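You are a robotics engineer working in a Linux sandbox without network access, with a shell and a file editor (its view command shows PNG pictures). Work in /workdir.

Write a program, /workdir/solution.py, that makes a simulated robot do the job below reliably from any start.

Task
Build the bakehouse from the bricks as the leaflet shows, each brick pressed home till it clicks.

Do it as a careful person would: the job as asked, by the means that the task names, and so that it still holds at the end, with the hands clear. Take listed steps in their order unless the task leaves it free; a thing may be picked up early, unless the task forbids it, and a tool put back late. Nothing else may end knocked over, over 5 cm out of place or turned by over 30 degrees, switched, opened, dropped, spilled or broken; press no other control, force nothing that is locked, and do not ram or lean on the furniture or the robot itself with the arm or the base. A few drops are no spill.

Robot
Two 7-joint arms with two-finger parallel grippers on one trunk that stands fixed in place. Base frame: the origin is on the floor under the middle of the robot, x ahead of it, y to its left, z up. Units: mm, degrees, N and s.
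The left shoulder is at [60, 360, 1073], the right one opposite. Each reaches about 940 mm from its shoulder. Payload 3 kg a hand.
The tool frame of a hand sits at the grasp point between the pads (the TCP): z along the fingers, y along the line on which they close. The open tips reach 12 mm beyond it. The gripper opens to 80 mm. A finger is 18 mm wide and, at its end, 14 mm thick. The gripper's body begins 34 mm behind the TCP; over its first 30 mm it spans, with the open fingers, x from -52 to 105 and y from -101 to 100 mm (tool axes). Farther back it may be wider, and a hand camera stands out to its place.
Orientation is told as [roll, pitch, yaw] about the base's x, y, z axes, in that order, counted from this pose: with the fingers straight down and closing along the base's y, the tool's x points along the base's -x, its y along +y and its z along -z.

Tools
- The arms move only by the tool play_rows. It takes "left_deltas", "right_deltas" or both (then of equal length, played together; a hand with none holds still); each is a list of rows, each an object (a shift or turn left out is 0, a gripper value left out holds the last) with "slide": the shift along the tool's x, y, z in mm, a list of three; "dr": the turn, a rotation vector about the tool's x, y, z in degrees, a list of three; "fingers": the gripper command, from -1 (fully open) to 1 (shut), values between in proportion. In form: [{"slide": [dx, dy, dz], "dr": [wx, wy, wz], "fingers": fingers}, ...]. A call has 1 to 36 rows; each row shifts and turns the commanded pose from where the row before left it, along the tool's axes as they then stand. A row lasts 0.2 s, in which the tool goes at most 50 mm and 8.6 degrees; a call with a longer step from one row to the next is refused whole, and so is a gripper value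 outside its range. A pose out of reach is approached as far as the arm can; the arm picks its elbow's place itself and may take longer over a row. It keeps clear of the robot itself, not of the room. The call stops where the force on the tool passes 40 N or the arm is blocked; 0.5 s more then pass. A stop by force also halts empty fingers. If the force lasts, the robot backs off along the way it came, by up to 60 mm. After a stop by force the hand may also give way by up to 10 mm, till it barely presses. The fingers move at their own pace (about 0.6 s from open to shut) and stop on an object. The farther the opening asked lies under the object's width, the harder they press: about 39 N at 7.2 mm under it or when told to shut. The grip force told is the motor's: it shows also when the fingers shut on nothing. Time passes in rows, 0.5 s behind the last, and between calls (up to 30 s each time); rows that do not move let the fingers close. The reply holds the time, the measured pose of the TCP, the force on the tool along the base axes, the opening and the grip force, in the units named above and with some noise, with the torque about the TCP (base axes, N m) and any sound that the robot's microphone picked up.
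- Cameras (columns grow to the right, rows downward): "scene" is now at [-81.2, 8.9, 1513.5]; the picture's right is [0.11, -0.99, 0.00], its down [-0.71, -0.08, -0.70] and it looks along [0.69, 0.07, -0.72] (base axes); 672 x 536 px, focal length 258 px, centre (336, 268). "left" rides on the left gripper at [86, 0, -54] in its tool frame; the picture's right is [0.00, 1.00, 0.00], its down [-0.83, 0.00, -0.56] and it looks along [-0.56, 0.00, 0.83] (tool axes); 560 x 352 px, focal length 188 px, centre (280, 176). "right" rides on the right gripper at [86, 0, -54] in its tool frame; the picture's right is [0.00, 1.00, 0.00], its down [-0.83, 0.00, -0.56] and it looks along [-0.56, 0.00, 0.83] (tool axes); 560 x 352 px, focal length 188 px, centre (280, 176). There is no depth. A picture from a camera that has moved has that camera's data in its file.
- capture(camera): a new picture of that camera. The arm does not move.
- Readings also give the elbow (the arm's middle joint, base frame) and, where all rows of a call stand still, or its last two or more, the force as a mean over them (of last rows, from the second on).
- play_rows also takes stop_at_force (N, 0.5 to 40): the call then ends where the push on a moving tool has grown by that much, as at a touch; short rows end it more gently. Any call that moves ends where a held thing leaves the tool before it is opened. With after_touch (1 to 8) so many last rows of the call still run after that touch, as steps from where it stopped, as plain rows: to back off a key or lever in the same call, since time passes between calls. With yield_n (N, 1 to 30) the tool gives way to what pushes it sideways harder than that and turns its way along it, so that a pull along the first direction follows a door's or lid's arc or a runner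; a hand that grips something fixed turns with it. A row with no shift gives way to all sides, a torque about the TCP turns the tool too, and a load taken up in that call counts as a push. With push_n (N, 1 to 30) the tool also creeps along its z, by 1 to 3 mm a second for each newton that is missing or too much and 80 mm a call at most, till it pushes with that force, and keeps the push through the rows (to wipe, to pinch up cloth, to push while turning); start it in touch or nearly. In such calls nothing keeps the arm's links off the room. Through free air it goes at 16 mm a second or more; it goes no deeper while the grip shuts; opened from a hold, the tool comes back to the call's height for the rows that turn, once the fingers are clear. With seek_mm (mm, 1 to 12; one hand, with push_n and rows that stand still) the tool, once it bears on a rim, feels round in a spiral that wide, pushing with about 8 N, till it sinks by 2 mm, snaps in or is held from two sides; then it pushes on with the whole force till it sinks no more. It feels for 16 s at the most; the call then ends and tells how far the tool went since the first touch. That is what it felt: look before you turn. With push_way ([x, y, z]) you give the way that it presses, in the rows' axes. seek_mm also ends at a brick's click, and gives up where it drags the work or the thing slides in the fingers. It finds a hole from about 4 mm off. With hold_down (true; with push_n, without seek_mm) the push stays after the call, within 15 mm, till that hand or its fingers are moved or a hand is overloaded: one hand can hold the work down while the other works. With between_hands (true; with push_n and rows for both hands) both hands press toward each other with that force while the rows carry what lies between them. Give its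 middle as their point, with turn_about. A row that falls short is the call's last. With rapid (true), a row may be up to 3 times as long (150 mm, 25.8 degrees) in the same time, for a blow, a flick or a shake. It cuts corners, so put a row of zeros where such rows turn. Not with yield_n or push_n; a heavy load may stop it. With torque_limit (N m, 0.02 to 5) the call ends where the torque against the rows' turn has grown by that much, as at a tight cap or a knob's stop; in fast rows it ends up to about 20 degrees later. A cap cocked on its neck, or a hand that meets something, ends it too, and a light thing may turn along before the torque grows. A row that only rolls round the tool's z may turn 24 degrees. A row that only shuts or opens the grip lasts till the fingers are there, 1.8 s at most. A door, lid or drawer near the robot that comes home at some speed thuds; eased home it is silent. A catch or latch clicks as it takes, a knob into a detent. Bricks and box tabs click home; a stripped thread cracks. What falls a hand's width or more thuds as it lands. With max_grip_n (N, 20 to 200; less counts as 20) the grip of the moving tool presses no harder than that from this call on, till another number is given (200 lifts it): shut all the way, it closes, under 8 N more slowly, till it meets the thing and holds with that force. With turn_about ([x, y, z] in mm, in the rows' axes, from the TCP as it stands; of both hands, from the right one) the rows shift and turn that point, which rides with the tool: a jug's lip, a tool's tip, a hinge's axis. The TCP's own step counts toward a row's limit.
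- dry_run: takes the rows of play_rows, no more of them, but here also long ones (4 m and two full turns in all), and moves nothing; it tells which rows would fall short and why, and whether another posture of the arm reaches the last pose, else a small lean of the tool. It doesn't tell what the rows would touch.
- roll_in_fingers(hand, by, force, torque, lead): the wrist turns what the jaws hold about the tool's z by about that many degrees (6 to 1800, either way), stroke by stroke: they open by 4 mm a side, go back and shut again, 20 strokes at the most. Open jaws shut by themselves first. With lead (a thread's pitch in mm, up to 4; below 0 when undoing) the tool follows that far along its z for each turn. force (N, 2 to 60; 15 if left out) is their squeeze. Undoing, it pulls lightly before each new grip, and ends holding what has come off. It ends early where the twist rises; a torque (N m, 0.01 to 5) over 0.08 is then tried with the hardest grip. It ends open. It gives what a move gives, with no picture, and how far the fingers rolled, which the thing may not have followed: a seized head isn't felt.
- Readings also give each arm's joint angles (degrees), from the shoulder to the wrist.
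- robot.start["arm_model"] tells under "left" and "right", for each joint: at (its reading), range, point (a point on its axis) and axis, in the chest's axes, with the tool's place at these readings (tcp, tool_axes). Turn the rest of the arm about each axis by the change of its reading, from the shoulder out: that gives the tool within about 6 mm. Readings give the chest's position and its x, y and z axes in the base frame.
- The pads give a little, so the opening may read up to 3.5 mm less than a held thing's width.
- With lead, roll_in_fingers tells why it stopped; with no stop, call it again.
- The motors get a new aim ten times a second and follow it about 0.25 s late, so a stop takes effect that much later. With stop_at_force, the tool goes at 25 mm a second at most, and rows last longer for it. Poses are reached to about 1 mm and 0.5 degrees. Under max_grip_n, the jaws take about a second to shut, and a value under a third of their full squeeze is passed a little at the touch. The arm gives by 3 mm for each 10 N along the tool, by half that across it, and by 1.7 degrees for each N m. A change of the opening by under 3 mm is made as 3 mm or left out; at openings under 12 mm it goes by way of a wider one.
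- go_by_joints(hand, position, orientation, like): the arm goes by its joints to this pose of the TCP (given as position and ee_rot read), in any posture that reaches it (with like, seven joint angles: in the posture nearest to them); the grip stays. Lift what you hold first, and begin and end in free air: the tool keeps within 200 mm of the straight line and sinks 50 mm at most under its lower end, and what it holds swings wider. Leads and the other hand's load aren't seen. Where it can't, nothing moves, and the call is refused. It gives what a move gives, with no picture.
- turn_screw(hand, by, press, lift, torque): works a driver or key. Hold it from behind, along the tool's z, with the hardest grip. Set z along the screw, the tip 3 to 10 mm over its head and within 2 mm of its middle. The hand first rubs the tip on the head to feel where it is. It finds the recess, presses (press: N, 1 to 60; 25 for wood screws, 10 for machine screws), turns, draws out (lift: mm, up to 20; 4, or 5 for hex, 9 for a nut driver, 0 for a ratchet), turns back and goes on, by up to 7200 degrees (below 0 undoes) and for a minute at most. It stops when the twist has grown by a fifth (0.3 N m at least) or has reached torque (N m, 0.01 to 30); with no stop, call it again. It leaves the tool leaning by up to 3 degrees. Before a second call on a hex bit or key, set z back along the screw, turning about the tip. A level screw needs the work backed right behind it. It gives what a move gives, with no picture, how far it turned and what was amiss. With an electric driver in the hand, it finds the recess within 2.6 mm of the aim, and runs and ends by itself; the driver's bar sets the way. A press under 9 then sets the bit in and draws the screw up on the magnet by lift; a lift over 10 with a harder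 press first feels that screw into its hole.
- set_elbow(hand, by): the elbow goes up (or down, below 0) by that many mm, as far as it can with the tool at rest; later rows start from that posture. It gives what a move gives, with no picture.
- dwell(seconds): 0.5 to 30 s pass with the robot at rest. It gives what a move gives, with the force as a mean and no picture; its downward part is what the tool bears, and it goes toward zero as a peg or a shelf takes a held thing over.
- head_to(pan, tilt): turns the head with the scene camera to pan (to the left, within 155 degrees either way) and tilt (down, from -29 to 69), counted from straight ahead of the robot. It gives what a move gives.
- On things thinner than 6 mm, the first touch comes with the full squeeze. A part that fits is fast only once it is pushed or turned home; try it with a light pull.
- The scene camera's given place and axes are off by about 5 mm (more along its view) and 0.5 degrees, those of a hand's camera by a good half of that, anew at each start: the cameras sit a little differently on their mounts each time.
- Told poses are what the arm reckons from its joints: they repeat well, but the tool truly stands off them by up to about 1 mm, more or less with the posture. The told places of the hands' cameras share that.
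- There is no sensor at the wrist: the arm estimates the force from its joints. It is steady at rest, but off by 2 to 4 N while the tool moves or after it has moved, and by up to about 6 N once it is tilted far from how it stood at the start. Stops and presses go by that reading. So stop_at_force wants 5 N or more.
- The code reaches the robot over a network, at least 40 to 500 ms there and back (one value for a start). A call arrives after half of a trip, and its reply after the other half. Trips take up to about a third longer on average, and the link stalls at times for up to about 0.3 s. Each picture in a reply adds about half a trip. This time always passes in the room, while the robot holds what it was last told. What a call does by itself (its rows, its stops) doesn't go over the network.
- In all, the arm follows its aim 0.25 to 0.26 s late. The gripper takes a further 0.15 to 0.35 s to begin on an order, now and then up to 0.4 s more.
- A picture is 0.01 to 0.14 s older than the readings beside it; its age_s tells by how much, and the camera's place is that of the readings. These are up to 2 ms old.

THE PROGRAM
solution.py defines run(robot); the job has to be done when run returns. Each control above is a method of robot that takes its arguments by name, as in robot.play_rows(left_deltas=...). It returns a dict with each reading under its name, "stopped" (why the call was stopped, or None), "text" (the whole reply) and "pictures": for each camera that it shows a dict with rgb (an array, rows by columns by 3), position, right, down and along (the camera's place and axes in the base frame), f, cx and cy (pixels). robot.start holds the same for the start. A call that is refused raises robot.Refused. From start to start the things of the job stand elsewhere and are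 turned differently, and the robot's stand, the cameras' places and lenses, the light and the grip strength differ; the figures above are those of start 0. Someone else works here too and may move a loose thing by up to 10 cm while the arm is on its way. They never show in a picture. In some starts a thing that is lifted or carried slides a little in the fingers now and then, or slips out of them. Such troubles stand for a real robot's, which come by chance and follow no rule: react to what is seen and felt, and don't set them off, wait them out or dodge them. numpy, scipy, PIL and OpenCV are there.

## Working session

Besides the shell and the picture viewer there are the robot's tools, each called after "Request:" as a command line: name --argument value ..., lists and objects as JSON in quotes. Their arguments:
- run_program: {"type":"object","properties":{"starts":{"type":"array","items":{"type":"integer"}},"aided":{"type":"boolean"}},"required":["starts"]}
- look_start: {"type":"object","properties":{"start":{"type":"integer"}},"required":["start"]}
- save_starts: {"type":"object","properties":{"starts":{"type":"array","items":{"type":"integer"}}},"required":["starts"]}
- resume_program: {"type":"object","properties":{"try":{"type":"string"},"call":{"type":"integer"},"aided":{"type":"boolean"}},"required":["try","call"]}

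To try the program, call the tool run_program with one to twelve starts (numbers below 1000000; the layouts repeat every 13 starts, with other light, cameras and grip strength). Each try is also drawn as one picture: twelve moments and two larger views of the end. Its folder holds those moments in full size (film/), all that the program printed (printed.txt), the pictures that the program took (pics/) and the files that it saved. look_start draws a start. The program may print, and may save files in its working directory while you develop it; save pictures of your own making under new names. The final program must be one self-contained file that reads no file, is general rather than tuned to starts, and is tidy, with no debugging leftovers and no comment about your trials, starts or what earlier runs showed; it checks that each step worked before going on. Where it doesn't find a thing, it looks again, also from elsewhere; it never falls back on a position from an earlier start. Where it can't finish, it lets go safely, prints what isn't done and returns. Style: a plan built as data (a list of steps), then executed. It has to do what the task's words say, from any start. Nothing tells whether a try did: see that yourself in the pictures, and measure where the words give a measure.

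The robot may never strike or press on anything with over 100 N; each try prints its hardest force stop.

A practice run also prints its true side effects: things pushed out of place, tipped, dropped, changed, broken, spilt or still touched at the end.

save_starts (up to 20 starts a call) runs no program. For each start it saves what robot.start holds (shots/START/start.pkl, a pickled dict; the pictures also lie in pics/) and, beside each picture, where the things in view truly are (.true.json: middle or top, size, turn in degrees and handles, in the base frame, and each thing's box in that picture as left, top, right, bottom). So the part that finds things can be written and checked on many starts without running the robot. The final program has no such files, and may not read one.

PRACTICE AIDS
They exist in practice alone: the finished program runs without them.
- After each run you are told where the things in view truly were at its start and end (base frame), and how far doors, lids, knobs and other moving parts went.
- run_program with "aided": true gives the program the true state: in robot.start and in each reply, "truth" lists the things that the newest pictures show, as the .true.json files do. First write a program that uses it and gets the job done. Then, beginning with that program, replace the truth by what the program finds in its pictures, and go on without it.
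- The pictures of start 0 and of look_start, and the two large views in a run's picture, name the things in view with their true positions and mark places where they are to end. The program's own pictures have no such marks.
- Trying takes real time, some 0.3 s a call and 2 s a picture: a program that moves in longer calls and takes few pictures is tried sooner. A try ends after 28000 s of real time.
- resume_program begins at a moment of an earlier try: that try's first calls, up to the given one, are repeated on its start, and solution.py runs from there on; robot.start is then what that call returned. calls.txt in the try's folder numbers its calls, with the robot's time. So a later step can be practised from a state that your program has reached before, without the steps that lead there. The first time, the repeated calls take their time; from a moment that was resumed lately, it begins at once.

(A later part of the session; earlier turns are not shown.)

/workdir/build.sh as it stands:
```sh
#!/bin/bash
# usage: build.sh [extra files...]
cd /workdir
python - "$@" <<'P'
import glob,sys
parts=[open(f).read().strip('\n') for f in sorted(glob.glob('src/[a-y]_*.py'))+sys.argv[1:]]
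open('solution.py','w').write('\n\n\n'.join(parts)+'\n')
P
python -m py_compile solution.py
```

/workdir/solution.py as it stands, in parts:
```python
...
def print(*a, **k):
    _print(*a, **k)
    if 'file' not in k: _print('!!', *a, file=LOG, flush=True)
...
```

```bash
cd /workdir; cat src/e_planner.py; cat probes/dbg.py
```

```text
# ------------------------------------------------------------------------------------------
# Deciding what to do next

Grip = namedtuple("Grip", "hand tilt cost")
Pick = namedtuple("Pick", "cost arm start grip")
Carry = namedtuple("Carry", "arm item hand start goal step")
Drag = namedtuple("Drag", "arm item hand width shift")
Rescue = namedtuple("Rescue", "cost arm hand width held")
FINGER_ROOM, MOAT, EASY_REACH = 4.5, 22.0, 10.0
TIP_GAP = {ORANGE: 2.7, BEAM: 1.0, ROOF: 3.0, YELLOW: 3.0}


def opening(kind):
    return 2 * (kind.half[1] + FINGER_ROOM)


def tip_drop(tilt):
    """How far the lowest edge of tilted finger tips lies under the TCP."""
    return TIP * np.cos(np.radians(tilt)) + 9 * abs(np.sin(np.radians(tilt)))


@lru_cache(None)
def grips_of(kind):
    """Hand poses in a part's frame. The fingers close across its width, their tips above the studs it will sit on."""
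    grips = []
    itself = Obstacles([(kind, np.eye(4))])
    slope = kind.form == "slope"
    end = kind.half[0] - 11
    offsets = (0,) if kind is ROUND else (0, -24, 24, -end, end) if end > 24 else (0, -4, 4)
    for turn, tilt, offset in product((0, 180) if slope else (0,), (0, 15, -15, 25, 35, 45), offsets):
        gap = min(TIP_GAP.get(kind, 6.5), 3 if tilt > 15 else np.inf)
        hand = hand_pose((offset - 4 * (kind is ROOF), 0, gap + tip_drop(tilt)), turn, tilt)
        if itself.gap(hand, np.array(HAND_BODY)) > 1.5:
            grips.append(Grip(hand, tilt, abs(tilt) / 10 + (tilt < 0) + abs(offset) / 6))
    return grips


LEANING_HANDS = np.array([hand_pose((0, 0, 0), 0, tilt) for tilt in range(-50, 51)])
LOWEST_POINTS = np.array([carry(hand, hand_pieces(SHUT))[..., 2].min() for hand in LEANING_HANDS])


def set_down(kind, held):
    """The most nearly upright pose at the origin in which a hand can set a held part on a top without touching that."""
    parts = LEANING_HANDS @ held
    feet = (parts[:, 2, :3] @ kind.shell.T).min(1) + parts[:, 2, 3]
    best = np.argmax(parts[:, 2, 2] - np.maximum(feet - 1 - LOWEST_POINTS, 0))
    foot = np.r_[carry(parts[best], kind.middle)[:2], feet[best]]
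    return flat(0, 0, 0, -yaw_of(parts[best])) @ shifted(parts[best], -foot)


def backed_off(hand):
    """The pose from which the hand takes its last look at what it will grip."""
    return hand @ pose((0, 0, -55))


class Planner:
    """Knows the table and the house so far, and picks the next carry or drag."""

    def __init__(self, arms, table):
        self.arms, self.table = arms, table
        self.base = None
        self.built = []
        self.tried = []  # the hand poses that a move was begun with in this step

    @property
    def remaining(self):
        return PLAN[len(self.built):]

    @property
    def loose(self):
        return [item for item in self.table.items if item is not self.base]

    def house(self, base, steps):
        return [(step.kind, base @ step.at) for step in steps]

    def obstacles(self, without=None, base=None, steps=None):
        things = [(item.kind, item.pose) for item in self.loose if item is not without] + self.table.backdrop()
        if self.base and without is not self.base:
            base = self.base.pose if base is None else base
            things += [(BASE, base)] + self.house(base, self.built if steps is None else steps)
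        return Obstacles(things)

    def identify(self):
        """Shares the parts that are still to come out among the loose items, as best fits their looks."""
        items, kinds = self.loose, [step.kind for step in self.remaining] + [BASE] * (self.base is None)
        beliefs = np.reshape([item.belief(kind) for item in items for kind in kinds], (len(items), len(kinds)))
        matches = dict(zip(*linear_sum_assignment(beliefs, maximize=True)))
        for i, item in enumerate(items):
            item.wanted = i in matches and beliefs[i, matches[i]] > 0.1
            item.kind = kinds[matches[i]] if item.wanted else max(item.votes, key=item.votes.get)

    def items_of(self, kind):
        """The items taken for a kind, the nearest to the plate first."""
        items = [item for item in self.loose if item.wanted and item.kind is kind]
        return sorted(items, key=lambda item: norm((item.pose - self.base.pose)[:2, 3])) if self.base else items

    def step_for(self, item):
        return next((step for step in self.remaining if item.wanted and step.kind is item.kind), None)

    @staticmethod
    @lru_cache(None)
    def fittings(index):
        """For each grip that clears the house at a step: its cost, and the part's and the hand's pose on the plate."""
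        step = PLAN[index]
        house = Obstacles((earlier.kind, earlier.at) for earlier in PLAN[:index]
                          if earlier.at[2, 3] + earlier.kind.height > step.at[2, 3] + 1)
        pieces = hand_pieces(opening(step.kind))
        result = {}
        for grip in grips_of(step.kind):
            if abs(grip.tilt) <= (0 if step.kind in (BEAM, ROOF) else 15) and abs(grip.hand[0, 3]) < 10:
                for at in step.kind.stances(step.at):
                    gap = house.gap(at @ grip.hand, pieces)
                    if gap > 2.5:
                        result.setdefault(id(grip), []).append((8 / gap, at, at @ grip.hand))
        return result

    def staleness(self, hand):
        """The cost of trying again what has led nowhere before."""
        return 2 * sum(norm(six(inv(tried) @ hand)) < 12 for tried in self.tried)

    def picks(self, kind, at, obstacles):
        """The ways in which a part that lies at a pose can be gripped, the best first."""
        picks, pieces = [], hand_pieces(opening(kind))
        for start, grip in product(kind.stances(at), grips_of(kind)):
            hand = start @ grip.hand
            arms = [arm for arm in self.arms if arm.reaches(hand) and arm.reaches(backed_off(hand))]
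            gap = obstacles.gap(hand, pieces) if arms else 0
            for arm in arms if gap > 1 else ():
                stay = min(norm(six(inv(arm.aim) @ backed_off(hand))) / 100, 0.8)
                strain = max(0, 1.5 - arm.spare_reach(hand) / 20) + (arm.roll(hand) / arm.ROLL_RANGE) ** 6
                picks.append(Pick(grip.cost + 5 / gap + stay + 0.5 * strain + self.staleness(hand), arm, start, grip))
        return sorted(picks, key=lambda pick: pick.cost)

    def direct(self, item, at, step, base, steps):
        """The carry from a pose straight to a step's place, if there is one."""
        fittings = self.fittings(next(i for i, other in enumerate(PLAN) if other is step))
        best = (np.inf, None)
        for pick in self.picks(step.kind, at, self.obstacles(item, base, steps)):
            for cost, goal, hand in fittings.get(id(pick.grip), ()):
                hand = base @ hand
                if pick.cost + cost < best[0] and pick.arm.reaches(hand, spare=EASY_REACH):
                    cost += pick.cost + (pick.arm.roll(hand) / pick.arm.ROLL_RANGE) ** 4
                    if cost < best[0]:
                        best = (cost, Carry(pick.arm, item, pick.start @ pick.grip.hand, pick.start, goal, step))
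        return best[1]

    def placers(self, index, base, shifts=0, spare=0):
        """For each arm, whether it reaches a step's place."""
        hands = [hand for options in self.fittings(index).values() for _, _, hand in options]
        return np.array([np.any([arm.reaches(base @ hand, shifts, EASY_REACH + spare) for hand in hands], 0)
                         for arm in self.arms])

    def in_the_way(self, item, shift):
        """The other things that lie on an item's way, or too near where it ends."""
        goal = item.footprint + shift[:2]
        way = hull(np.r_[item.footprint, goal])
        return [other for other in self.loose if other is not item and (
            distance_between(other.footprint, goal) < MOAT - 8 * (not shift.any())
            or shift.any() and distance_between(other.footprint, way) < 8)]

    def on_the_top(self, outline, shifts):
        """For each shift, whether an outline lies well within the table top."""
        inside = cv2.distanceTransform(self.table.known_top(), cv2.DIST_L2, 3) * self.table.CELL
        cells = np.clip(self.table.cells(outline + shifts[:, None, :2]), 0, np.subtract(self.table.SHAPE, 1))
        return inside[cells[..., 1], cells[..., 0]].min(1) > 20

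    def site_shift(self):
        """Where to the base plate is best slid so that the arms can build on it with the fewest extra moves."""
        shifts = np.array([(x, y, 0) for x in range(-300, 101, 20) for y in range(-400, 401, 20)], float)
        moved = shifts.any(1)
        cost = moved + norm(shifts, axis=1) / 300
        cost[moved & ~self.on_the_top(self.base.footprint, shifts)] = np.inf
        taken = []
        for index in range(len(self.built), len(PLAN)):
            can = self.placers(index, self.base.pose, shifts, 14 * moved)
            item = next((item for item in self.items_of(PLAN[index].kind) if item not in taken), None)
            taken.append(item)
            far = np.array([norm(item.pose[:2, 3] - arm.shoulder[:2]) if item else 0 for arm in self.arms])
            extra = (far > 770) * (1.0 if far.min() < 770 else 0.5 * (far > far.min()))
            cost += np.where(can, extra[:, None], np.inf).min(0)
        best = (np.inf, None)
        for i in np.argsort(cost):
            if cost[i] >= best[0]:
                break
            total = cost[i] + len(self.in_the_way(self.base, shifts[i]))
            if total < best[0]:
                best = (total, shifts[i])
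        return best[1]

    def spots(self, item, site):
        """Free poses on the table for a part, the nearest first; they keep clear of the plate and its way."""
        others = [other.footprint for other in self.loose if other is not item]
        plate = footprint(BASE, site)
        zones = [(outline, 26) for outline in others] + [(plate, 50), (hull(np.r_[plate, self.base.footprint]), 24)]
        free = self.table.known_top()
        for outline, _ in zones:
            cv2.fillConvexPoly(free, self.table.cells(outline), 0)
        room = cv2.distanceTransform(free, cv2.DIST_L2, 3)[::3, ::3] * self.table.CELL
        rows, columns = np.nonzero(room > 22 + min(item.kind.half))
        places = self.table.CORNER + 3 * self.table.CELL * np.c_[columns, rows]
        cost = norm(places - item.pose[:2, 3], axis=1) - 2 * np.minimum(room[rows, columns], 35 + max(item.kind.half))
        nearest = np.min([norm(places - arm.shoulder[:2], axis=1) for arm in self.arms], 0)
        for i in np.argsort(cost):
            for turn in (0, 30, -30, 60, -60, 90, -90, 135, -135, 180) if 480 < nearest[i] < 745 else ():
                at = flat(*places[i], self.table.height, yaw_of(item.pose) + turn)
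                outline = footprint(item.kind, at)
                if ((turn or norm(places[i] - item.pose[:2, 3]) > 15)
                        and all(distance_between(outline, zone) > margin for zone, margin in zones)):
                    yield at

    def set_aside(self, item, site, picks=None, avoid=None):
        """A carry to a free spot: one from which the part can be built in later, if there is any."""
        step, obstacles = self.step_for(item), self.obstacles(item)
        picks = self.picks(item.kind, item.pose, obstacles) if picks is None else picks
        if not picks:
            return None
        index = next((i for i, other in enumerate(PLAN) if other is step), None)
        placers = [arm for arm, can in zip(self.arms, self.placers(index, site)) if can] if step else self.arms
        pieces, fallback, tries = hand_pieces(opening(item.kind)), None, 0
        for at in self.spots(item, site):
            near = any(norm(at[:2, 3] - arm.shoulder[:2]) < 755 for arm in placers)
            if fallback and not near or avoid is not None and distance_between(footprint(item.kind, at), avoid) < 24:
                continue
            for pick in picks[:12]:
                goal = at @ inv(item.pose) @ pick.start
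                hand = goal @ pick.grip.hand
                if pick.arm.reaches(hand, spare=EASY_REACH) and obstacles.gap(hand, pieces) > 5:
                    move = Carry(pick.arm, item, pick.start @ pick.grip.hand, pick.start, goal, None)
                    if step is None or near and self.direct(item, at, step, site, PLAN[:index]):
                        return move
                    fallback, tries = fallback or move, tries + near
                    break
            if tries > 150:
                break
        return fallback

    def shelf_for(self, arm, item):
        """A free pose on the table for the part that an arm holds. One that won't stand yet is laid
        with its studs toward the arm, which can then turn it further."""
        obstacles, pieces = self.obstacles(), hand_pieces(arm.width + 2 * FINGER_ROOM)
        rest = set_down(item.kind, arm.load.at)
        for spot in self.spots(item, self.base.pose):
            at = spot @ rest
            hand, inward = at @ inv(arm.load.at), (arm.shoulder - spot[:3, 3])[:2]
            if ((at[2, 2] > 0.9 or at[:2, 2] @ inward >= 0) and arm.reaches(hand, spare=EASY_REACH)
                    and obstacles.gap(hand, pieces) > 5):
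                return at
        raise Trouble(f"there is no free spot for the {item.kind.name}")

    def haunts(self):
        """Points all over the table and the house at which a fallen part may lie."""
        rows, columns = np.nonzero(cv2.erode(self.table.known_top(), disc(5)))
        places = self.table.CORNER + self.table.CELL * np.c_[columns, rows]
        over_house = norm(places - self.base.pose[:2, 3], axis=1) < norm(BASE.half)
        return np.concatenate([np.insert(places[over_house | (z < 36)], 2, self.table.height + z, axis=1)
                               for z in range(6, 132, 6)])

    def rescue(self, kind, at):
        """How to grip a fallen part so that it can be turned most nearly upright.
        Fingers that can't get in squarely come askew, and turn the part as they shut.
        A plate that lies on its studs is taken by one end, so that it can be stood on the other."""
        obstacles, options, middle = self.obstacles(), [], carry(at, kind.middle)
        ends = (0, 5 - kind.half[0], kind.half[0] - 5) if kind.height < BRICK and at[2, 2] < -0.5 else (0,)
        for turn, skew in product(range(0, 360, min(kind.period, 90)), (0, 20, -20, 40, -40)):
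            across = (at @ flat(0, 0, 0, turn + 90))[:3, 0]
            yaw = np.degrees(np.arctan2(-across[0], across[1]))
            spread = (carry(at, kind.shell) - middle) @ flat(0, 0, 0, yaw + skew)[:3, 1]
            width = 2 * (abs(spread).max() + FINGER_ROOM)
            if abs(across[2]) > 0.45 or width > OPEN:
                continue
            pieces = hand_pieces(width)
            for tilt, end in product((-30, -25, -15, 0, 15, 30, 40, 45, 50), ends[:1] if skew else ends):
                for lift in range(0, 11, 2):
                    place = carry(flat(*middle, yaw), (end, 0, lift))
< truncated 10 characters >          hand, square = (hand_pose(place, way, tilt) @ pose((0, 0, -3.75)) for way in (yaw + skew, yaw))
                    held = inv(square) @ at
                    if (carry(hand, pieces)[..., 2].min() > self.table.height + 0.5
                            and carry(held, kind.shell)[:, 2].min() > -31 and obstacles.gap(hand, pieces) > 0.5):
                        lean = np.degrees(np.arccos(min(set_down(kind, held)[2, 2], 1)))
                        cost = lean + abs(tilt) / 10 + lift / 2 + 10 * abs(across[2]) + abs(skew) / 2
                        options += [Rescue(cost + max(0, 3 - arm.spare_reach(hand) / 20) + 5 * self.staleness(hand),
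                                           arm, hand, width, held)
                                    for arm in self.arms if arm.reaches(hand, np.array([(0, 0, 0), (0, 0, 40)])).all()]
                        break
        return min(options, key=lambda option: option.cost, default=None)

    def pressing(self, step):
        """An arm and a pose on the plate that put shut fingers on a part's studs, unless these are covered."""
        top, options = carry(step.at, step.kind.crown), []
        higher = Obstacles((other.kind, other.at) for other in self.built
                           if other.at[2, 3] + other.kind.height > top[2])
        for arm, tilt, yaw in product(self.arms, (0, 15, 25, 35), (0, 180, 90, 270)):
            local = hand_pose(top + (0, 0, tip_drop(tilt)), yaw, tilt)
            hand = self.base.pose @ local
            if (higher.gap(local, hand_pieces(SHUT)) > 0.5 and arm.reaches(hand, spare=EASY_REACH / 2)
                    and arm.reaches(backed_off(hand))):
                away = min(norm(six(inv(arm.aim) @ hand)) / 100, 2)
                options.append((tilt / 10 + (yaw % 180 > 0) + away, arm, local))
        return min(options, key=lambda option: option[0])[1:] if options else None

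    def drag(self, item, shift, others):
        """A way to slide an item past others by pressing the finger tips on it, where that doesn't tip it over."""
        if item is self.base:
            width, points = 56, [(u, v) for u in (0, -40, 40) for v in (0, -28, 28)]
            things = self.house(item.pose, self.built)
        else:
            lever, end = 11 * (shift @ item.pose[:3, :2]) / norm(shift), item.kind.half[0] - 12
            along = (0, -end, end) if end > 24 else item.kind.crown[:1]
            width, points = SHUT, [(u, 0) for u in along if (abs(lever + (u, 0)) < item.kind.half).all()]
            things = []
        pieces, own = hand_pieces(width), Obstacles(things)
        best = (np.inf, None)
        for arm, point, tilt, yaw in product(self.arms, points, (0, 15, 25, 35, 45, 50), range(0, 360, 15)):
            place = carry(item.pose, (*point, item.kind.height + STUD_HEIGHT + tip_drop(tilt)))
            hand = hand_pose(place, yaw_of(item.pose) + yaw, tilt)
            tips = carry(inv(item.pose) @ hand, [(0, side * (width / 2 + 7), 0) for side in (-1, 1)])
            cost = (tilt / 15 + norm(point) / 30 + (arm.roll(hand) / arm.ROLL_RANGE) ** 4
                    + max(0, 1.5 - arm.spare_reach(hand) / 10)
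                    + min(norm(six(inv(arm.aim) @ backed_off(hand))) / 100, 0.8) + self.staleness(hand))
            if (cost < best[0] and (item is not self.base or (abs(tips[:, :2]) < np.subtract(BASE.half, 6)).all())
                    and arm.reaches(hand, np.array([0 * shift, shift])).all() and arm.reaches(backed_off(hand))
                    and own.gap(hand, pieces) > 4
                    and all(others.gap(shifted(hand, s * shift), pieces) > 2 for s in np.linspace(0, 1, 9))):
                best = (cost, Drag(arm, item, hand, width, shift))
        return best[1]

    def slide_free(self, item, site):
        """Slides a part that no grip gets at to where one does, or first clears its way."""
        options, plate = [], self.base.footprint
        fixed = Obstacles(self.table.backdrop() + [(BASE, self.base.pose)] + self.house(self.base.pose, PLAN))
        for angle, length in product(range(0, 360, 15), (40, 60, 80, 110)):
            shift = length * np.array([np.cos(np.radians(angle)), np.sin(np.radians(angle)), 0])
            way = hull(np.r_[item.footprint, item.footprint + shift[:2]])
            if (distance_between(way, plate) > min(10, distance_between(item.footprint, plate) - 1)
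                    and self.on_the_top(item.footprint, shift[None])[0]
                    and any(pick.arm.reaches(pick.start @ pick.grip.hand, spare=2 * EASY_REACH)
                            for pick in self.picks(item.kind, shifted(item.pose, shift), fixed))):
                blockers = self.in_the_way(item, shift)
                options.append((len(blockers), length, abs(angle - 180), shift, blockers, way))
        for _, _, _, shift, blockers, way in sorted(options, key=lambda option: option[:3]):
            move = self.drag(item, shift, Obstacles([]) if blockers else self.obstacles(item))
            if move and blockers:
                move = self.set_aside(blockers[0], site, avoid=way)
            if move:
                return move
        return None

    def move_away(self, item, site):
        """Any move that gets a part toward a better spot: a carry, clearing its neighbours, or a drag."""
        move = self.set_aside(item, site)
        fixed = Obstacles(self.table.backdrop() + [(BASE, self.base.pose)] + self.house(self.base.pose, self.built))
        if move is None and self.picks(item.kind, item.pose, fixed):
            room = footprint(UNKNOWN, item.pose @ np.diag([3.0, 3.0, 1, 1]))
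            near = [other for other in self.loose if other is not item and distance_between(other.footprint, room) < 20]
            near.sort(key=lambda other: distance_between(other.footprint, item.footprint))
            move = next(filter(None, (self.set_aside(other, site, avoid=room) for other in near)), None)
        return move or self.slide_free(item, site)

    def gets_harder(self, item):
        """Whether the growing house would hinder a pick: next to it, or so far off that the wrist passes low."""
        if distance_between(item.footprint, self.base.footprint) < 110:
            if not self.picks(item.kind, item.pose, self.obstacles(item, steps=PLAN[:len(self.built) + 1])):
                return True
        return (min(norm((item.pose[:3, 3] - arm.shoulder)[:2]) for arm in self.arms) > 760
                and all(pick.grip.tilt > 15 for pick in self.picks(item.kind, item.pose, Obstacles([]))))

    def next_move(self, item):
        """The next thing to do toward building an item in as the next step."""
        shift = self.site_shift()
        if shift is None:
            return None
        site = shifted(self.base.pose, shift)
        blockers = self.in_the_way(self.base, shift)
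        blockers.sort(key=lambda other: min(norm(other.pose[:3, 3] - arm.aim[:3, 3]) for arm in self.arms))
        move = next(filter(None, (self.move_away(other, site) for other in blockers)), None)
        if move or shift.any():
            return move or self.drag(self.base, shift, self.obstacles(self.base))
        for other in self.loose:
            if other is not item and other.wanted and self.gets_harder(other):
                move = move or self.move_away(other, site)
        return move or self.direct(item, item.pose, self.remaining[0], site, self.built) or self.move_away(item, site)
import pickle, time, traceback, os, io
np.set_printoptions(precision=2, suppress=True, linewidth=200)
LOG = open('log.txt', 'w')
def log(*a):
    print(*a, file=LOG, flush=True)
G = dict(n=0, truth={}, b=None, calls=0)
_call = Arm.call
def _c(self, control, **a):
    G['calls'] += 1
    _call(self, control, **a)
    if control == 'capture': G['truth'] = self.reply.get('truth') or []
    elif control != 'play_rows': log('   call', control, self.side, self.tool[:3, 3], self.reply['stopped'])
    if control != 'play_rows':
        for l in self.reply['text'].splitlines():
            if 'heard' in l: log('   SOUND', l)
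Arm.call = _c
_look0 = Arm.look
def _look(self):
    v = _look0(self)
    r, b = self.reply, G['b']
    pickle.dump(dict(pic=r['pictures'][self.side], width=self.width, side=self.side, truth=r.get('truth'), mount=self.mount,
                     load=self.load and (self.load.kind.name, self.load.at, self.load.gripped), table=b.table.height, built=len(b.planner.built),
                     base=b.planner.base and b.planner.base.pose, tool=self.tool), open(f"v{G['n']:03d}.pkl", 'wb'))
    odd = [(t['name'][:22], t['centre'], t['tilt']) for t in G['truth'] if t.get('tilt', 0) > 1 and ('brick' in t['name'] or 'plate' in t['name'])]
    log(f"  look v{G['n']:03d} c{G['calls']} {self.side} at", self.tool[:3, 3], round(heading(self.tool)), 't', r['t'], 'cpu', round(time.process_time()), 'J', np.round(self.reply[self.side + '_joint angles']).astype(int).tolist(), *(['TILTED', odd] if odd else []))
    G['n'] += 1
    return v
Arm.look = _look
_play = Arm.play
def _p(self, poses, width=None, pressing=False, **o):
    try: ok = _play(self, poses, width, pressing, **o)
    except Trouble:
        log(f"   play c{G['calls']} RAISED at", self.tool[:3, 3], self.reply['stopped']); raise
    r = self.reply
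    extra = [l for l in r['text'].splitlines() if 'heard' in l or 'reach' in l or 'left the' in l]
    if o or not ok or extra or pressing:
        log(f"   {'bear' if pressing else 'play'} c{G['calls']}", self.side[0], len(poses), {k: v for k, v in o.items() if k != 'push_way'} or '', 'at', self.tool[:3, 3], 'off', six(inv(poses[-1]) @ self.tool), 'F', r[self.side + '_wrist_force'], 'w', self.width, (r['stopped'] or '')[:70], extra or '')
    return ok
Arm.play = _p
def wrap_fn(name, show):
    f = globals()[name]
    def g(*a, **k):
        r = f(*a, **k); show(r, *a); return r
    globals()[name] = g
def near_truth(at):
    ts = [t for t in G['truth'] if 'centre' in t]
    if not ts: return ''
    t = min(ts, key=lambda t: norm(np.array(t['centre'][:2]) - at[:2, 3]))
    return f"| {t['name'][:26]} {t['centre']} {t['yaw']}"
wrap_fn('solve_mount', lambda r, *a: log('  mount', six(r[0]), 'target', six(r[1]), 'discord', round(r[2], 2), len(a[0])))
wrap_fn('measure', lambda r, *a: log('  measure', a[1][0][0].name, *((six(r.pose), round(r.misfit, 2)) if r else [None])))
wrap_fn('examine', lambda r, *a: log('  examine x ->', a[1].name, six(r.pose), round(r.misfit, 2), near_truth(r.pose)))
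def wrap_m(cls, name, before=None, after=None):
    f = getattr(cls, name)
    def g(*a, **k):
        if before: before(*a)
        r = f(*a, **k)
        if after: after(r, *a)
        return r
    setattr(cls, name, g)
def _shared(b):
    d = {'robot': b.robot, 'UNKNOWN': UNKNOWN}
    d.update({f'K{i}': k for i, k in enumerate(KINDS)}); d.update({f'S{i}': k for i, k in enumerate(PLAN)})
    d.update({c.__name__: c for c in (Builder, Arm, TableMap, Planner, Item, Load)})
    return d
def _plain(b):
    kn = lambda k: k.name
    item = lambda i: dict(votes={kn(k): v for k, v in i.votes.items()}, poses=i.poses, kind=kn(i.kind), pose=i.pose)
    return dict(height=b.table.height, top=b.table.top, items=[item(i) for i in b.table.items], base=item(b.planner.base), built=len(b.planner.built),
                arms=[dict(aim=a.aim, mount=a.mount, heard=a.heard) for a in b.arms], surveys=b.surveys, n=G['n'], calls=G['calls'])
def _restore(b, d):
    K = {k.name: k for k in KINDS + [UNKNOWN]}
    def item(x):
        i = Item(Sighting(K[x['kind']], x['pose'], 0.9, 300, None, False))
        i.votes, i.poses = Counter({K[k]: v for k, v in x['votes'].items()}), x['poses']
        return i
    b.table.height, b.table.top, b.table.items = d['height'], d['top'], [item(x) for x in d['items']]
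    b.planner.base, b.planner.built = item(d['base']), PLAN[:d['built']]
    for a, x in zip(b.arms, d['arms']): a.aim, a.mount, a.heard = x['aim'], x['mount'], x['heard']
    b.surveys = d['surveys']
    G.update(n=d['n'], calls=d['calls'])
def _state(b, *a):
    pickle.dump(_plain(b), open(f"s{G['calls']:04d}.pkl", 'wb'))
    log(f"STATE c{G['calls']} built {len(b.planner.built)} next {b.planner.remaining[0].kind.name}")
def _map(b):
    log('MAP', round(b.table.height, 2), [(i.kind.name, i.pose[:2, 3].round().tolist(), round(float(i.belief(i.kind)), 2), int(i.wanted)) for i in b.table.items])
wrap_m(Builder, '__init__', after=lambda r, b, *a: G.update(b=b))
wrap_m(Builder, 'advance', before=_state)
wrap_m(Builder, 'perform', before=lambda b, m: log('PERFORM', type(m).__name__, m.arm.side, m.item.kind.name, six(m.item.pose)[[0, 1, 5]], 'tilt', round(norm(yaw_and_lean(m.hand)[1])), m.shift if isinstance(m, Drag) else ('step' if m.step else six(m.goal)[[0, 1, 5]])))
wrap_m(Builder, 'measure_load', after=lambda r, b, arm, *a: log('  load', six(inv(arm.load.gripped) @ arm.load.at), G.get('misfit')))
wrap_fn('fit_looks', lambda r, *a: G.update(misfit=round(float(r.misfit), 2)))
wrap_m(Builder, 'measure_seat', after=lambda r, b, arm, *a: (G.update(home=r), log('  seat: part off', six(inv(r @ arm.load.at) @ arm.tool @ arm.load.at))))
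wrap_m(Builder, 'is_on_studs', after=lambda r, *a: log('  on studs', r))
wrap_m(Arm, 'swing_home', before=lambda arm: log('  SWING', arm.side, arm.balked, arm.reply[arm.side + '_joint angles']))
wrap_m(Builder, 'get_bearings', after=lambda r, b: _map(b))
wrap_m(Builder, 'recover', after=lambda r, b: _map(b))
wrap_m(Builder, 'touch', after=lambda r, b, arm, kind, at: log('  TOUCH', arm.side, kind.name, round(r, 2), 'seen', round(at[2, 3], 2)))
wrap_m(Builder, 'press', before=lambda b, arm, local: log(' PRESS', arm.side, local[:3, 3]))
wrap_m(Arm, 'settle', after=lambda r, arm, goal, sw: log('  settled', six(inv(arm.tool) @ goal)))
def _pushed(r, arm, height, *a):
    log('  PUSHED gap', round(r, 2), 'clicked', arm.heard['click'] > G['clicks'], *((arm.load.kind.name, 'tool off home', six(inv(G['home']) @ arm.tool)) if arm.load else ('bare',)))
wrap_m(Arm, 'push_home', before=lambda arm, *a: G.update(clicks=arm.heard['click']), after=_pushed)
wrap_m(Arm, 'rub', before=lambda arm, *a: log('  RUB', *a[1:]))
_print = print
def print(*a, **k):
    _print(*a, **k)
    if 'file' not in k: _print('!!', *a, file=LOG, flush=True)
_run = run
def run(robot):
    try:
        if robot.start['t'] > 0:
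            words = open('/workdir/resume.txt').read().split()
            d = pickle.load(open(words[0], 'rb'))
            def _again(b):
                _restore(b, d)
                if words[1:]:
                    b.planner.identify()
                    b.lose_track(globals()[words[1]], *b.planner.items_of(globals()[words[1]]))
                    for a in b.arms: a.aim = a.tool
            Builder.get_bearings = _again
        _run(robot)
        log('END calls', G['calls'], 'cpu', round(time.process_time()))
    except Exception:
        log(traceback.format_exc()); _print('CRASH', traceback.format_exc().splitlines()[-1])
```

```bash
cd /workdir; awk 'length > 120 {print FILENAME": "FNR": "length}' src/*.py; python -m pyflakes --version 2>/dev/null; ./build.sh; python - <<'P'
import ast,re
src=open('solution.py').read()
t=ast.parse(src)
names=[n.name for n in ast.walk(t) if isinstance(n,(ast.FunctionDef,ast.ClassDef))]
for n in t.body:
    if isinstance(n,ast.Assign):
        for x in ast.walk(n.targets[0]):
            if isinstance(x,ast.Name): names.append(x.id)
for n in set(names):
    if len(re.findall(r'\b'+n+r'\b',src))<2: print('unused',n)
P
cat st.py; cat seg.py; cat resume.txt; grep -n "Trying\|STATE\|!!" runs/036_start213/log.txt | head -80
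```

```text
src/f_builder.py: 257: 121
import re,glob,sys
for f in sorted(glob.glob(f'runs/{sys.argv[1]}_*/log.txt')):
    out=[];cur=None
    for l in open(f):
        m=re.match(r'PERFORM (\w+) (\w)\w+ (.*?) \[.*tilt (\d+) (.*)',l)
        if m:
            w=m[3].split(); nm=w[0][:3]+w[-1][:2]
            out.append(f" {m[2]}.{nm}{'/'+m[4] if m[4]!='0' else ''}{'' if m[5]=='step' else '>' if m[1]=='Carry' else '~'}")
        m=re.match(r'  PUSHED gap (\S+) clicked (\w+) (\w+)',l)
        if m: out.append((f"({'P' if m[3]=='bare' else ''}{m[1]}{'c' if m[2]=='True' else ''})") if float(m[1])<3.4 or m[3]=='bare' else 'x')
        if l.startswith('!!'): out.append('!')
        if 'pop' in l and 'heard' in l: out.append('POP')
        if 'left the tool' in l: out.append('SLIP')
    print(f.split('/')[1],re.sub('x{6,}',lambda m:f'x{len(m[0])}',''.join(out)))
import sys,re
# usage: seg.py run_start built [maxlines] : log lines of the step with that many parts built
f=open(f'runs/{sys.argv[1]}/log.txt').read().split('\n')
on=False;out=[]
for l in f:
    m=re.match(r'STATE c\d+ built (\d+)',l)
    if m: on=int(m.group(1))==int(sys.argv[2])
    if on:
        l=re.sub(r" J \[.*?\]","",l); l=re.sub(r" t [\d.]+ cpu \d+","",l); l=re.sub(r'\s+',' ',l)
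        out.append(l[:210])
pat=sys.argv[3] if len(sys.argv)>3 else '.'
print('\n'.join(l for l in out if re.search(pat,l)))
/workdir/runs/034_start200/s0102.pkl ORANGE
67:STATE c76 built 0 next orange plate
79:STATE c89 built 0 next orange plate
88:!! Trying again, since the spot for the grey brick isn't free.
114:STATE c144 built 0 next orange plate
125:STATE c155 built 0 next orange plate
134:STATE c165 built 0 next orange plate
174:STATE c199 built 1 next grey brick
223:STATE c241 built 2 next grey brick
248:STATE c262 built 3 next white arch
277:STATE c288 built 4 next white brick
327:STATE c329 built 5 next white brick
363:STATE c397 built 5 next white brick
390:!! Trying again, since no white brick is to be found.
408:STATE c485 built 5 next white brick
433:STATE c507 built 6 next long brown plate
459:STATE c528 built 7 next red brick
484:STATE c551 built 8 next red slope
511:STATE c576 built 9 next red slope
536:STATE c598 built 10 next black brick
561:STATE c620 built 11 next brown brick
587:STATE c640 built 12 next white round brick
612:STATE c662 built 13 next yellow slope
624:STATE c676 built 13 next yellow slope
```

```bash
cd /workdir; sed -n 60,135p runs/036_start213/log.txt | cut -c1-330; ls runs/036_start213 | head -50; sed -n 1,5p runs/036_start213/calls.txt
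```

```text
  mount [-1.17 -0.14  4.17  0.24  0.08  0.01] target [ 782.76 -176.66  740.75    0.      0.     -2.17] discord 0.86 6
   play c72 r 9 {'stop_at_force': 7} at [ 783.2 -176.7  775.9] off [-0.11  0.43 -8.25 -0.    0.   -0.09] F [-0.2, 1.4, 1.6] w 0.0 stopped in row 7 (right hand): the force on the tool changed by as muc 
  TOUCH right white brick 740.0 seen 740.75
  mount [-1.21 -0.61  4.83  0.19  0.09  0.01] target [ 782.84 -176.67  740.01    0.      0.     -2.16] discord 0.89 6
  look v028 c76 left at [747.3  68.1 940.6] 157 t 170.3 cpu 35 J [8, 34, 14, 104, -30, 9, -157]
  measure green base plate [782.1   55.98 741.54  -0.15  -0.28 -80.76] 0.62
MAP 740.6 [('white brick', [768.0, 499.0], 0.8, 1), ('grey brick', [760.0, -73.0], 0.86, 1), ('long brown plate', [752.0, 288.0], 0.86, 1), ('brown brick', [707.0, 214.0], 0.85, 1), ('white brick', [691.0, -165.0], 0.81, 1), ('red slope', [669.0, -3.0], 0.86, 1), ('white round brick', [627.0, 82.0], 0.79, 1), ('orange plate', [6
STATE c76 built 0 next orange plate
  look v029 c78 left at [667.8  -1.4 810.9] -42 t 178.9 cpu 37 J [40, 48, -11, 87, 11, 46, -18]
  examine x -> red slope [668.45  -3.94 740.2    0.     0.   -41.93] 0.29 
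PERFORM Carry left red slope [668.45  -3.94 -41.93] tilt 0 [600.     0.   -71.93]
   play c80 l 10 {'stop_at_force': 7} at [665.8  -0.8 755.4] off [ 0.07  0.57  0.7   0.   -0.4   0.07] F [-0.5, 0.2, 0.4] w 40.0  
   play c81 l 1 {'max_grip_n': 200} at [665.9  -0.9 755.6] off [-0.07  0.56  0.5   0.   -0.4   0.07] F [-0.4, 0.2, 0.6] w 31.1  
  look v030 c83 left at [665.2   0.2 790.4] -42 t 187.1 cpu 38 J [41, 49, -12, 88, 13, 44, -19]
  load [ 0.49 -0.14 -0.   -0.    0.   -0.11] 0.51
  look v031 c85 left at [598.8   4.3 785.6] -72 t 189.8 cpu 38 J [39, 41, -6, 104, 7, 35, -43]
   play c86 l 10 {'stop_at_force': 7} at [599.5   4.  755.4] off [-0.47  0.63 -1.29 -0.1  -0.1   0.28] F [0.6, -0.3, 2.4] w 31.1  
   play c87 l 1 {'max_grip_n': 20} at [599.5   4.  755.4] off [-0.47  0.63 -1.29 -0.1  -0.1   0.28] F [0.7, -0.2, 2.9] w 31.3  
   play c88 l 1 {'max_grip_n': 20} at [599.3   4.1 755.4] off [-0.32  0.47 -1.3  -0.1  -0.    0.28] F [0.5, 0.2, 0.5] w 41.2  
STATE c89 built 0 next orange plate
  look v032 c92 right at [759.7 -74.2 812.6] 81 t 206.4 cpu 39 J [21, 56, 2, 70, -2, 54, -58]
  examine x -> grey brick [759.27 -73.27 740.45   0.     0.   -10.03] 0.27 
PERFORM Carry right grey brick [759.27 -73.27 -10.03] tilt 0 [ 765.   -150.     79.97]
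   play c94 r 9 {'stop_at_force': 7} at [759.5 -73.6 759.2] off [ 0.29 -0.28  0.4  -0.1  -0.2   0.17] F [2.3, 2.8, 0.9] w 40.0  
   play c95 r 1 {'max_grip_n': 200} at [759.5 -73.6 759.3] off [ 0.29 -0.28  0.3  -0.1  -0.2   0.17] F [2.3, 2.9, 1.2] w 30.6  
  look v033 c97 right at [758.9 -73.9 794.4] 80 t 214.1 cpu 39 J [21, 58, 2, 69, -2, 52, -57]
  load [ 0.37  0.03 -0.   -0.    0.    0.32] 0.59
  look v034 c99 right at [ 764.8 -150.8  789.8] 79 t 216.3 cpu 40 J [15, 54, 2, 77, -2, 48, -62]
!! Trying again, since the spot for the grey brick isn't free.
  look v035 c102 right at [ 725.8 -162.4  915.5] -164 t 223.0 cpu 40 J [1, 30, 11, 114, -46, 1, -142]
  look v036 c104 right at [ 749.3 -104.6  789. ] -10 t 231.3 cpu 41 J [31, 56, -14, 77, 16, 49, 22]
   play c105 r 10 {'stop_at_force': 7} at [ 749.5 -105.5  759.7] off [-0.23 -0.55 -1.84  0.2   0.1   0.25] F [-1.9, 2.3, 3.2] w 30.6  
   play c106 r 1 {'max_grip_n': 20} at [ 749.8 -105.4  759.7] off [-0.51 -0.4  -1.84  0.1  -0.1   0.25] F [-2.7, 2.3, 3.9] w 31.1  
   play c107 r 1 {'max_grip_n': 20} at [ 748.8 -105.4  757.5] off [ 0.48 -0.58  0.36  0.1   0.    0.25] F [0.8, 2.7, 1.6] w 40.9  
   play c109 r 1 {'max_grip_n': 20} at [ 749.3 -105.2  803.1] off [ 0.02 -0.29 -0.24  0.1  -0.1   0.25] F [0.4, 2.7, 0.8] w 40.9  
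   play c110 r 1 {'max_grip_n': 200} at [ 749.3 -105.2  803. ] off [ 0.02 -0.29 -0.14  0.1  -0.1   0.25] F [0.0, 2.4, 0.8] w 49.0  
  look v037 c113 right at [ 711.6 -118.6  916. ] -160 t 248.4 cpu 41 J [4, 30, 11, 114, -45, 2, -143]
MAP 740.6 [('white brick', [768.0, 499.0], 0.8, 1), ('long brown plate', [752.0, 288.0], 0.85, 1), ('brown brick', [706.0, 213.0], 0.85, 1), ('white round brick', [626.0, 83.0], 0.88, 1), ('orange plate', [632.0, 403.0], 0.76, 1), ('yellow slope', [601.0, -99.0], 0.83, 1), ('white arch', [614.0, 224.0], 0.66, 1), ('red brick', [
   play c114 r 27  at [ 637.6 -479.5  975.2] off [ 1.74  1.73 -1.9   0.1   0.3   0.3 ] F [-0.7, 3.5, -0.1] w 0.0  
  look v038 c117 left at [745.   70.9 940.4] 157 t 264.0 cpu 42 J [10, 33, 11, 106, -26, 8, -161]
  measure green base plate [782.35  55.92 741.25   0.03   0.12 -80.79] 0.61
  look v039 c119 left at [656.6 494.  914.6] -168 t 268.8 cpu 43 J [-12, 19, -5, 135, -22, -10, -160]
  look v040 c121 left at [669.8 320.7 915.2] 176 t 271.8 cpu 44 J [4, 19, -5, 134, -26, -10, -157]
  look v041 c123 left at [642.2 153.2 914.9] 160 t 275.0 cpu 44 J [20, 20, -5, 133, -29, -9, -155]
  look v042 c126 right at [ 750.4 -397.5  916.5] 177 t 287.6 cpu 45 J [-14, 29, 6, 116, -36, 0, -150]
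  look v043 c128 right at [ 750.9 -227.   916.2] -169 t 290.9 cpu 46 J [-2, 31, 9, 114, -36, 2, -150]
  look v044 c130 right at [754.1 -55.  916. ] -156 t 294.1 cpu 46 J [8, 39, 14, 100, -36, 8, -153]
  look v045 c132 right at [ 747.8 -185.7  843.5] -166 t 297.6 cpu 47 J [2, 40, 9, 108, -38, 4, -150]
  look v046 c134 right at [ 795.3 -173.   820.7] -161 t 300.1 cpu 47 J [-1, 59, 23, 68, -24, 58, -174]
  look v047 c136 right at [ 752.2 -155.8  843.4] 149 t 303.4 cpu 47 J [24, 41, -7, 98, -42, 27, -94]
  look v048 c138 right at [ 788.  -185.7  821.4] 104 t 306.7 cpu 47 J [9, 54, 6, 73, -6, 53, -88]
  look v049 c140 right at [ 747.9 -159.6  843.2] 59 t 309.8 cpu 48 J [25, 70, -9, 40, -10, 94, -38]
  look v050 c142 right at [ 776.1 -178.7  821. ] 14 t 312.9 cpu 48 J [22, 52, -10, 77, 10, 52, -5]
  look v051 c144 right at [ 783.8 -166.3  820.2] -81 t 317.0 cpu 48 J [32, 57, -25, 72, 25, 56, 84]
STATE c144 built 0 next orange plate
  look v052 c147 left at [782.6  55.2 818.2] -66 t 331.0 cpu 51 J [26, 64, -6, 56, 5, 61, -45]
  measure green base plate [782.24  56.09 740.84   0.37  -0.38 -80.63] 0.34
  measure green base plate [782.24  56.09 740.83   0.38  -0.38 -80.64] 0.34
PERFORM Drag left green base plate [782.24  56.09 -80.64] tilt 0 [-60. -60.   0.]
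   play c149 l 8 {'stop_at_force': 7} at [783.   55.8 763.9] off [-0.58  0.58 -2.2   0.    0.    0.06] F [0.4, -0.9, 1.7] w 56.1  
   play c150 l 3 {'push_n': 7} at [783.   55.8 763.9] off [-0.58  0.58 -2.2   0.    0.    0.06] F [-1.2, 0.5, 6.9] w 56.1  
   play c151 l 17 {'push_n': 7} at [723.4  -5.  763.7] off [-0.89  0.04  0.2  -0.   -0.1  -0.  ] F [-0.7, 0.2, 8.1] w 55.9  
   play c152 l 2  at [722.1  -4.7 802. ] off [ 0.82 -1.06  6.7   0.2   0.2  -0.  ] F [-0.3, -0.3, -1.6] w 56.1  
  look v053 c155 left at [687.9  14.9 942.4] 151 t 350.4 cpu 54 J [11, 30, 16, 111, -36, 6, -152]
  measure green base plate [722.57  -5.38 741.88  -0.3    0.48 -80.84] 0.62
STATE c155 built 0 next orange plate
   play c157 r 26  at [ 859.  -111.6  822.6] off [ 2.49  0.24 -0.02 -0.26 -0.    0.09] F [0.9, 2.1, -0.5] w 0.0  
  look v054 c159 right at [ 856.2 -110.9  820.5] 176 t 365.1 cpu 55 J [19, 61, -3, 71, -34, 18, -128]
  examine x -> red brick [ 885.42 -115.83  740.      0.      0.    -34.65] 0.37 
PERFORM Drag right red brick [ 885.42 -115.83  -34.65] tilt 35 [-38.64 -10.35   0.  ]
   play c161 r 8 {'stop_at_force': 7} at [ 885.3 -115.9  778.7] off [ 0.65  0.08 -1.13 -0.34 -0.    0.2 ] F [0.0, 1.8, 3.7] w 0.0  
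   play c162 r 3 {'push_n': 7} at [ 885.4 -115.8  778.7] off [ 0.73 -0.03 -1.08 -0.24  0.1   0.2 ] F [-1.5, 0.9, 7.0] w 0.0  
   play c163 r 9 {'push_n': 7} at [ 848.1 -125.3  778.7] off [ 1.03 -0.97  0.72  0.04  0.3   0.08] F [3.2, 1.4, 8.6] w 0.0  
   play c164 r 2  at [ 846.9 -126.3  818.5] off [-3.92  1.1   3.6  -0.04 -0.1  -0.08] F [-2.1, 2.7, -1.4] w 0.0  
STATE c165 built 0 next orange plate
  look v055 c168 left at [632.8 403.6 811.4] -67 t 386.3 cpu 57 J [3, 29, -7, 122, 7, 30, -76]
calls.txt
film
film.png
log.txt
pics
printed.txt
s0076.pkl
s0089.pkl
s0144.pkl
s0155.pkl
s0165.pkl
s0199.pkl
s0241.pkl
s0262.pkl
s0288.pkl
s0329.pkl
s0397.pkl
s0485.pkl
s0507.pkl
s0528.pkl
s0551.pkl
s0576.pkl
s0598.pkl
s0620.pkl
s0640.pkl
s0662.pkl
s0676.pkl
solution.py
v000.pkl
v001.pkl
v002.pkl
v003.pkl
v004.pkl
v005.pkl
v006.pkl
v007.pkl
v008.pkl
v009.pkl
v010.pkl
v011.pkl
v012.pkl
v013.pkl
v014.pkl
v015.pkl
v016.pkl
v017.pkl
v018.pkl
v019.pkl
v020.pkl
v021.pkl
1 1.2 s play_rows
2 3.1 s go_by_joints
3 4.1 s play_rows
4 5.2 s play_rows
5 7.7 s go_by_joints
```

```bash
cd /workdir; sed -n 20,50p runs/036_start213/log.txt | cut -c1-260; grep -n "TOUCH" runs/036_*/log.txt | cut -c1-120; grep -h "stop_at_force" runs/036_*/log.txt | grep -v "changed by as much" | grep stopped | cut -c1-250 | head
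```

```text
  measure green base plate [779.59  54.69 743.23  -0.18   0.48 -80.62] 0.47
  mount [ 0.99  0.24  3.08  0.08 -0.32 -0.16] target [780.18  56.39 740.53   0.     0.   -80.63] discord 0.61 6
   play c26 l 9 {'stop_at_force': 7} at [780.6  57.1 764.3] off [-0.8  -0.18 -9.67  0.3  -0.   -0.  ] F [0.2, -0.2, -1.4] w 0.0 stopped in row 6 (left hand): the force on the tool passed its limit a 
  TOUCH left green base plate 741.2 seen 740.53
  mount [ 0.98  0.76  2.54  0.16 -0.32 -0.16] target [780.11  56.39 741.18   0.     0.   -80.63] discord 0.64 6
  look v009 c30 right at [ 689.6 -443.8  917.8] 173 t 68.2 cpu 14 J [-11, 22, -2, 128, -36, -6, -149]
  look v010 c32 right at [ 689.6 -274.1  917.6] -172 t 71.6 cpu 15 J [4, 22, -2, 128, -40, -6, -144]
  look v011 c34 right at [ 691.9 -104.4  916.2] -158 t 75.1 cpu 16 J [12, 28, 6, 118, -37, -1, -149]
  look v012 c36 right at [ 651.3 -176.5  841.1] -163 t 79.0 cpu 17 J [17, 30, -6, 126, -42, -9, -142]
  measure white brick [ 689.89 -165.55  745.66    0.08   -0.12    5.54] 0.19
  look v013 c38 right at [ 698.1 -160.9  818.7] -158 t 81.9 cpu 18 J [-4, 43, 24, 98, -24, 43, -170]
  measure white brick [ 691.69 -164.97  744.14   -0.56    0.44    5.85] 0.28
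  look v014 c40 right at [ 654.5 -146.8  841.1] 152 t 85.5 cpu 18 J [33, 31, -14, 118, -53, 20, -82]
  measure white brick [ 689.06 -164.9   746.56   -0.      0.26    5.6 ] 0.25
  look v015 c42 right at [ 691.7 -173.9  819.5] 107 t 89.0 cpu 19 J [13, 39, 4, 102, -4, 39, -88]
  measure white brick [ 689.53 -166.39  744.37    0.41   -0.01    5.6 ] 0.26
  look v016 c44 right at [ 706.3 -130.1  840.9] 62 t 92.4 cpu 19 J [32, 58, -11, 62, -9, 84, -36]
  measure white brick [ 689.32 -163.5   746.17   -0.17   -0.12    5.71] 0.22
  look v017 c46 right at [ 679.3 -167.7  818.8] 17 t 95.9 cpu 19 J [30, 38, -13, 104, 12, 39, -8]
  measure white brick [ 686.96 -164.13  745.77    0.     -0.21    6.01] 0.32
  look v018 c48 right at [ 686.1 -155.2  818.9] -78 t 100.6 cpu 20 J [46, 44, -30, 100, 30, 44, 78]
  measure white brick [ 690.86 -162.76  744.2    -0.51   -0.41    5.48] 0.29
  mount [-1.14 -0.13  4.37  0.21  0.03 -0.03] target [ 689.96 -164.44  740.98    0.      0.      5.72] discord 0.85 7
   play c50 r 9 {'stop_at_force': 7} at [ 690.6 -165.   767.8] off [-0.68  0.5   0.08  0.2  -0.2  -0.07] F [0.4, 3.1, 1.1] w 0.0  
  TOUCH right white brick 731.9 seen 740.98
  look v019 c54 right at [ 654.5 -494.6  917.3] 167 t 115.4 cpu 21 J [-13, 20, -8, 131, -52, -9, -133]
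  look v020 c56 right at [ 668.6 -320.9  917.5] -176 t 118.6 cpu 21 J [1, 20, -6, 130, -56, -8, -130]
  look v021 c58 right at [ 641.5 -154.1  917.5] -161 t 122.5 cpu 22 J [15, 20, -4, 129, -53, -7, -133]
  look v022 c60 right at [ 745.9 -188.7  840.3] -166 t 126.4 cpu 24 J [-2, 41, 11, 107, -46, 4, -144]
  measure white brick [ 782.42 -177.57  745.88   -0.3     0.2    -2.26] 0.24
  look v023 c62 right at [ 793.  -175.   818.9] -161 t 129.4 cpu 24 J [-5, 60, 29, 69, -29, 58, -172]
runs/036_start204/log.txt:25:  TOUCH left white brick 739.5 seen 740.15
runs/036_start204/log.txt:44:  TOUCH right white brick 739.4 seen 740.45
runs/036_start210/log.txt:26:  TOUCH left white brick 739.7 seen 739.03
runs/036_start210/log.txt:48:  TOUCH right grey brick 739.5 seen 739.34
runs/036_start212/log.txt:27:  TOUCH left orange plate 739.5 seen 738.28
runs/036_start212/log.txt:46:  TOUCH right white brick 739.7 seen 740.75
runs/036_start213/log.txt:23:  TOUCH left green base plate 741.2 seen 740.53
runs/036_start213/log.txt:44:  TOUCH right white brick 731.9 seen 740.98
runs/036_start213/log.txt:62:  TOUCH right white brick 740.0 seen 740.75
runs/036_start214/log.txt:26:  TOUCH left white brick 740.4 seen 740.92
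runs/036_start214/log.txt:63:  TOUCH right orange plate 740.5 seen 740.97
runs/036_start215/log.txt:25:  TOUCH left orange plate 729.8 seen 739.07
runs/036_start215/log.txt:43:  TOUCH left white arch 739.7 seen 740.7
runs/036_start215/log.txt:64:  TOUCH right orange plate 739.7 seen 740.16
runs/036_start216/log.txt:24:  TOUCH left green base plate 739.8 seen 739.33
runs/036_start216/log.txt:43:  TOUCH right grey brick 739.0 seen 739.79
runs/036_start217/log.txt:25:  TOUCH left white brick 740.4 seen 740.25
runs/036_start217/log.txt:44:  TOUCH right white brick 739.7 seen 741.14
runs/036_start218/log.txt:23:  TOUCH left green base plate 740.0 seen 739.37
runs/036_start218/log.txt:43:  TOUCH right white brick 739.6 seen 740.86
runs/036_start219/log.txt:24:  TOUCH left orange plate 738.6 seen 738.18
runs/036_start219/log.txt:44:  TOUCH right green base plate 739.2 seen 740.15
runs/036_start220/log.txt:26:  TOUCH left white brick 739.3 seen 739.26
runs/036_start220/log.txt:49:  TOUCH right grey brick 739.7 seen 739.03
runs/036_start221/log.txt:24:  TOUCH left orange plate 740.1 seen 738.94
runs/036_start221/log.txt:44:  TOUCH right green base plate 739.5 seen 739.81
   play c50 r 9 {'stop_at_force': 7} at [ 786.3 -279.8  775.3] off [ 1.5   0.92 -7.95  0.1   0.1   0.08] F [-1.3, 1.4, 0.0] w 0.0 stopped in row 8 (right hand): the force on the tool changed by as muc 
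   play c71 r 8 {'stop_at_force': 7} at [ 629.2 -288.5  762.6] off [-0.5  -0.2  -2.05 -0.1   0.1  -0.35] F [-1.7, 2.2, -0.4] w 56.2 stopped in row 8 (right hand): the force on the tool changed by as muc 
   play c53 r 9 {'stop_at_force': 7} at [ 726.4 -348.2  775.4] off [-0.35  0.32 -9.16  0.1  -0.   -0.09] F [-0.8, -0.3, 3.0] w 0.0 stopped in row 6 (right hand): the force on the tool changed by as muc 
   play c54 r 9 {'stop_at_force': 7} at [680.2  29.  775.6] off [-0.75  1.74 -7.95  0.2  -0.1   0.12] F [-0.3, 1.8, 1.1] w 0.0 stopped in row 7 (right hand): the force on the tool changed by as muc 
   play c253 l 10 {'stop_at_force': 7} at [691.   44.2 759.2] off [-0.18  0.75 -1.7   0.1   0.1   0.15] F [0.7, -1.1, 2.1] w 31.0 stopped in row 10 (left hand): the force on the tool changed by as muc 
   play c26 l 9 {'stop_at_force': 7} at [780.6  57.1 764.3] off [-0.8  -0.18 -9.67  0.3  -0.   -0.  ] F [0.2, -0.2, -1.4] w 0.0 stopped in row 6 (left hand): the force on the tool passed its limit a 
   play c72 r 9 {'stop_at_force': 7} at [ 783.2 -176.7  775.9] off [-0.11  0.43 -8.25 -0.    0.   -0.09] F [-0.2, 1.4, 1.6] w 0.0 stopped in row 7 (right hand): the force on the tool changed by as muc 
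   play c71 r 9 {'stop_at_force': 7} at [586.3 161.4 763.6] off [ 0.33  0.22 -8.53  0.   -0.1   0.08] F [-0.4, -0.7, 0.7] w 0.0 stopped in row 7 (right hand): the force on the tool changed by as muc 
   play c75 r 9 {'stop_at_force': 7} at [ 673.9 -149.   762.8] off [-0.05  0.11 -8.54  0.2   0.1  -0.15] F [0.3, 1.8, 0.4] w 0.0 stopped in row 7 (right hand): the force on the tool changed by as muc 
   play c48 r 9 {'stop_at_force': 7} at [ 809.7 -303.9  774.9] off [ 0.25  0.67 -8.21  0.2  -0.   -0.01] F [0.5, -0.4, 1.1] w 0.0 stopped in row 8 (right hand): the force on the tool changed by as muc 
```

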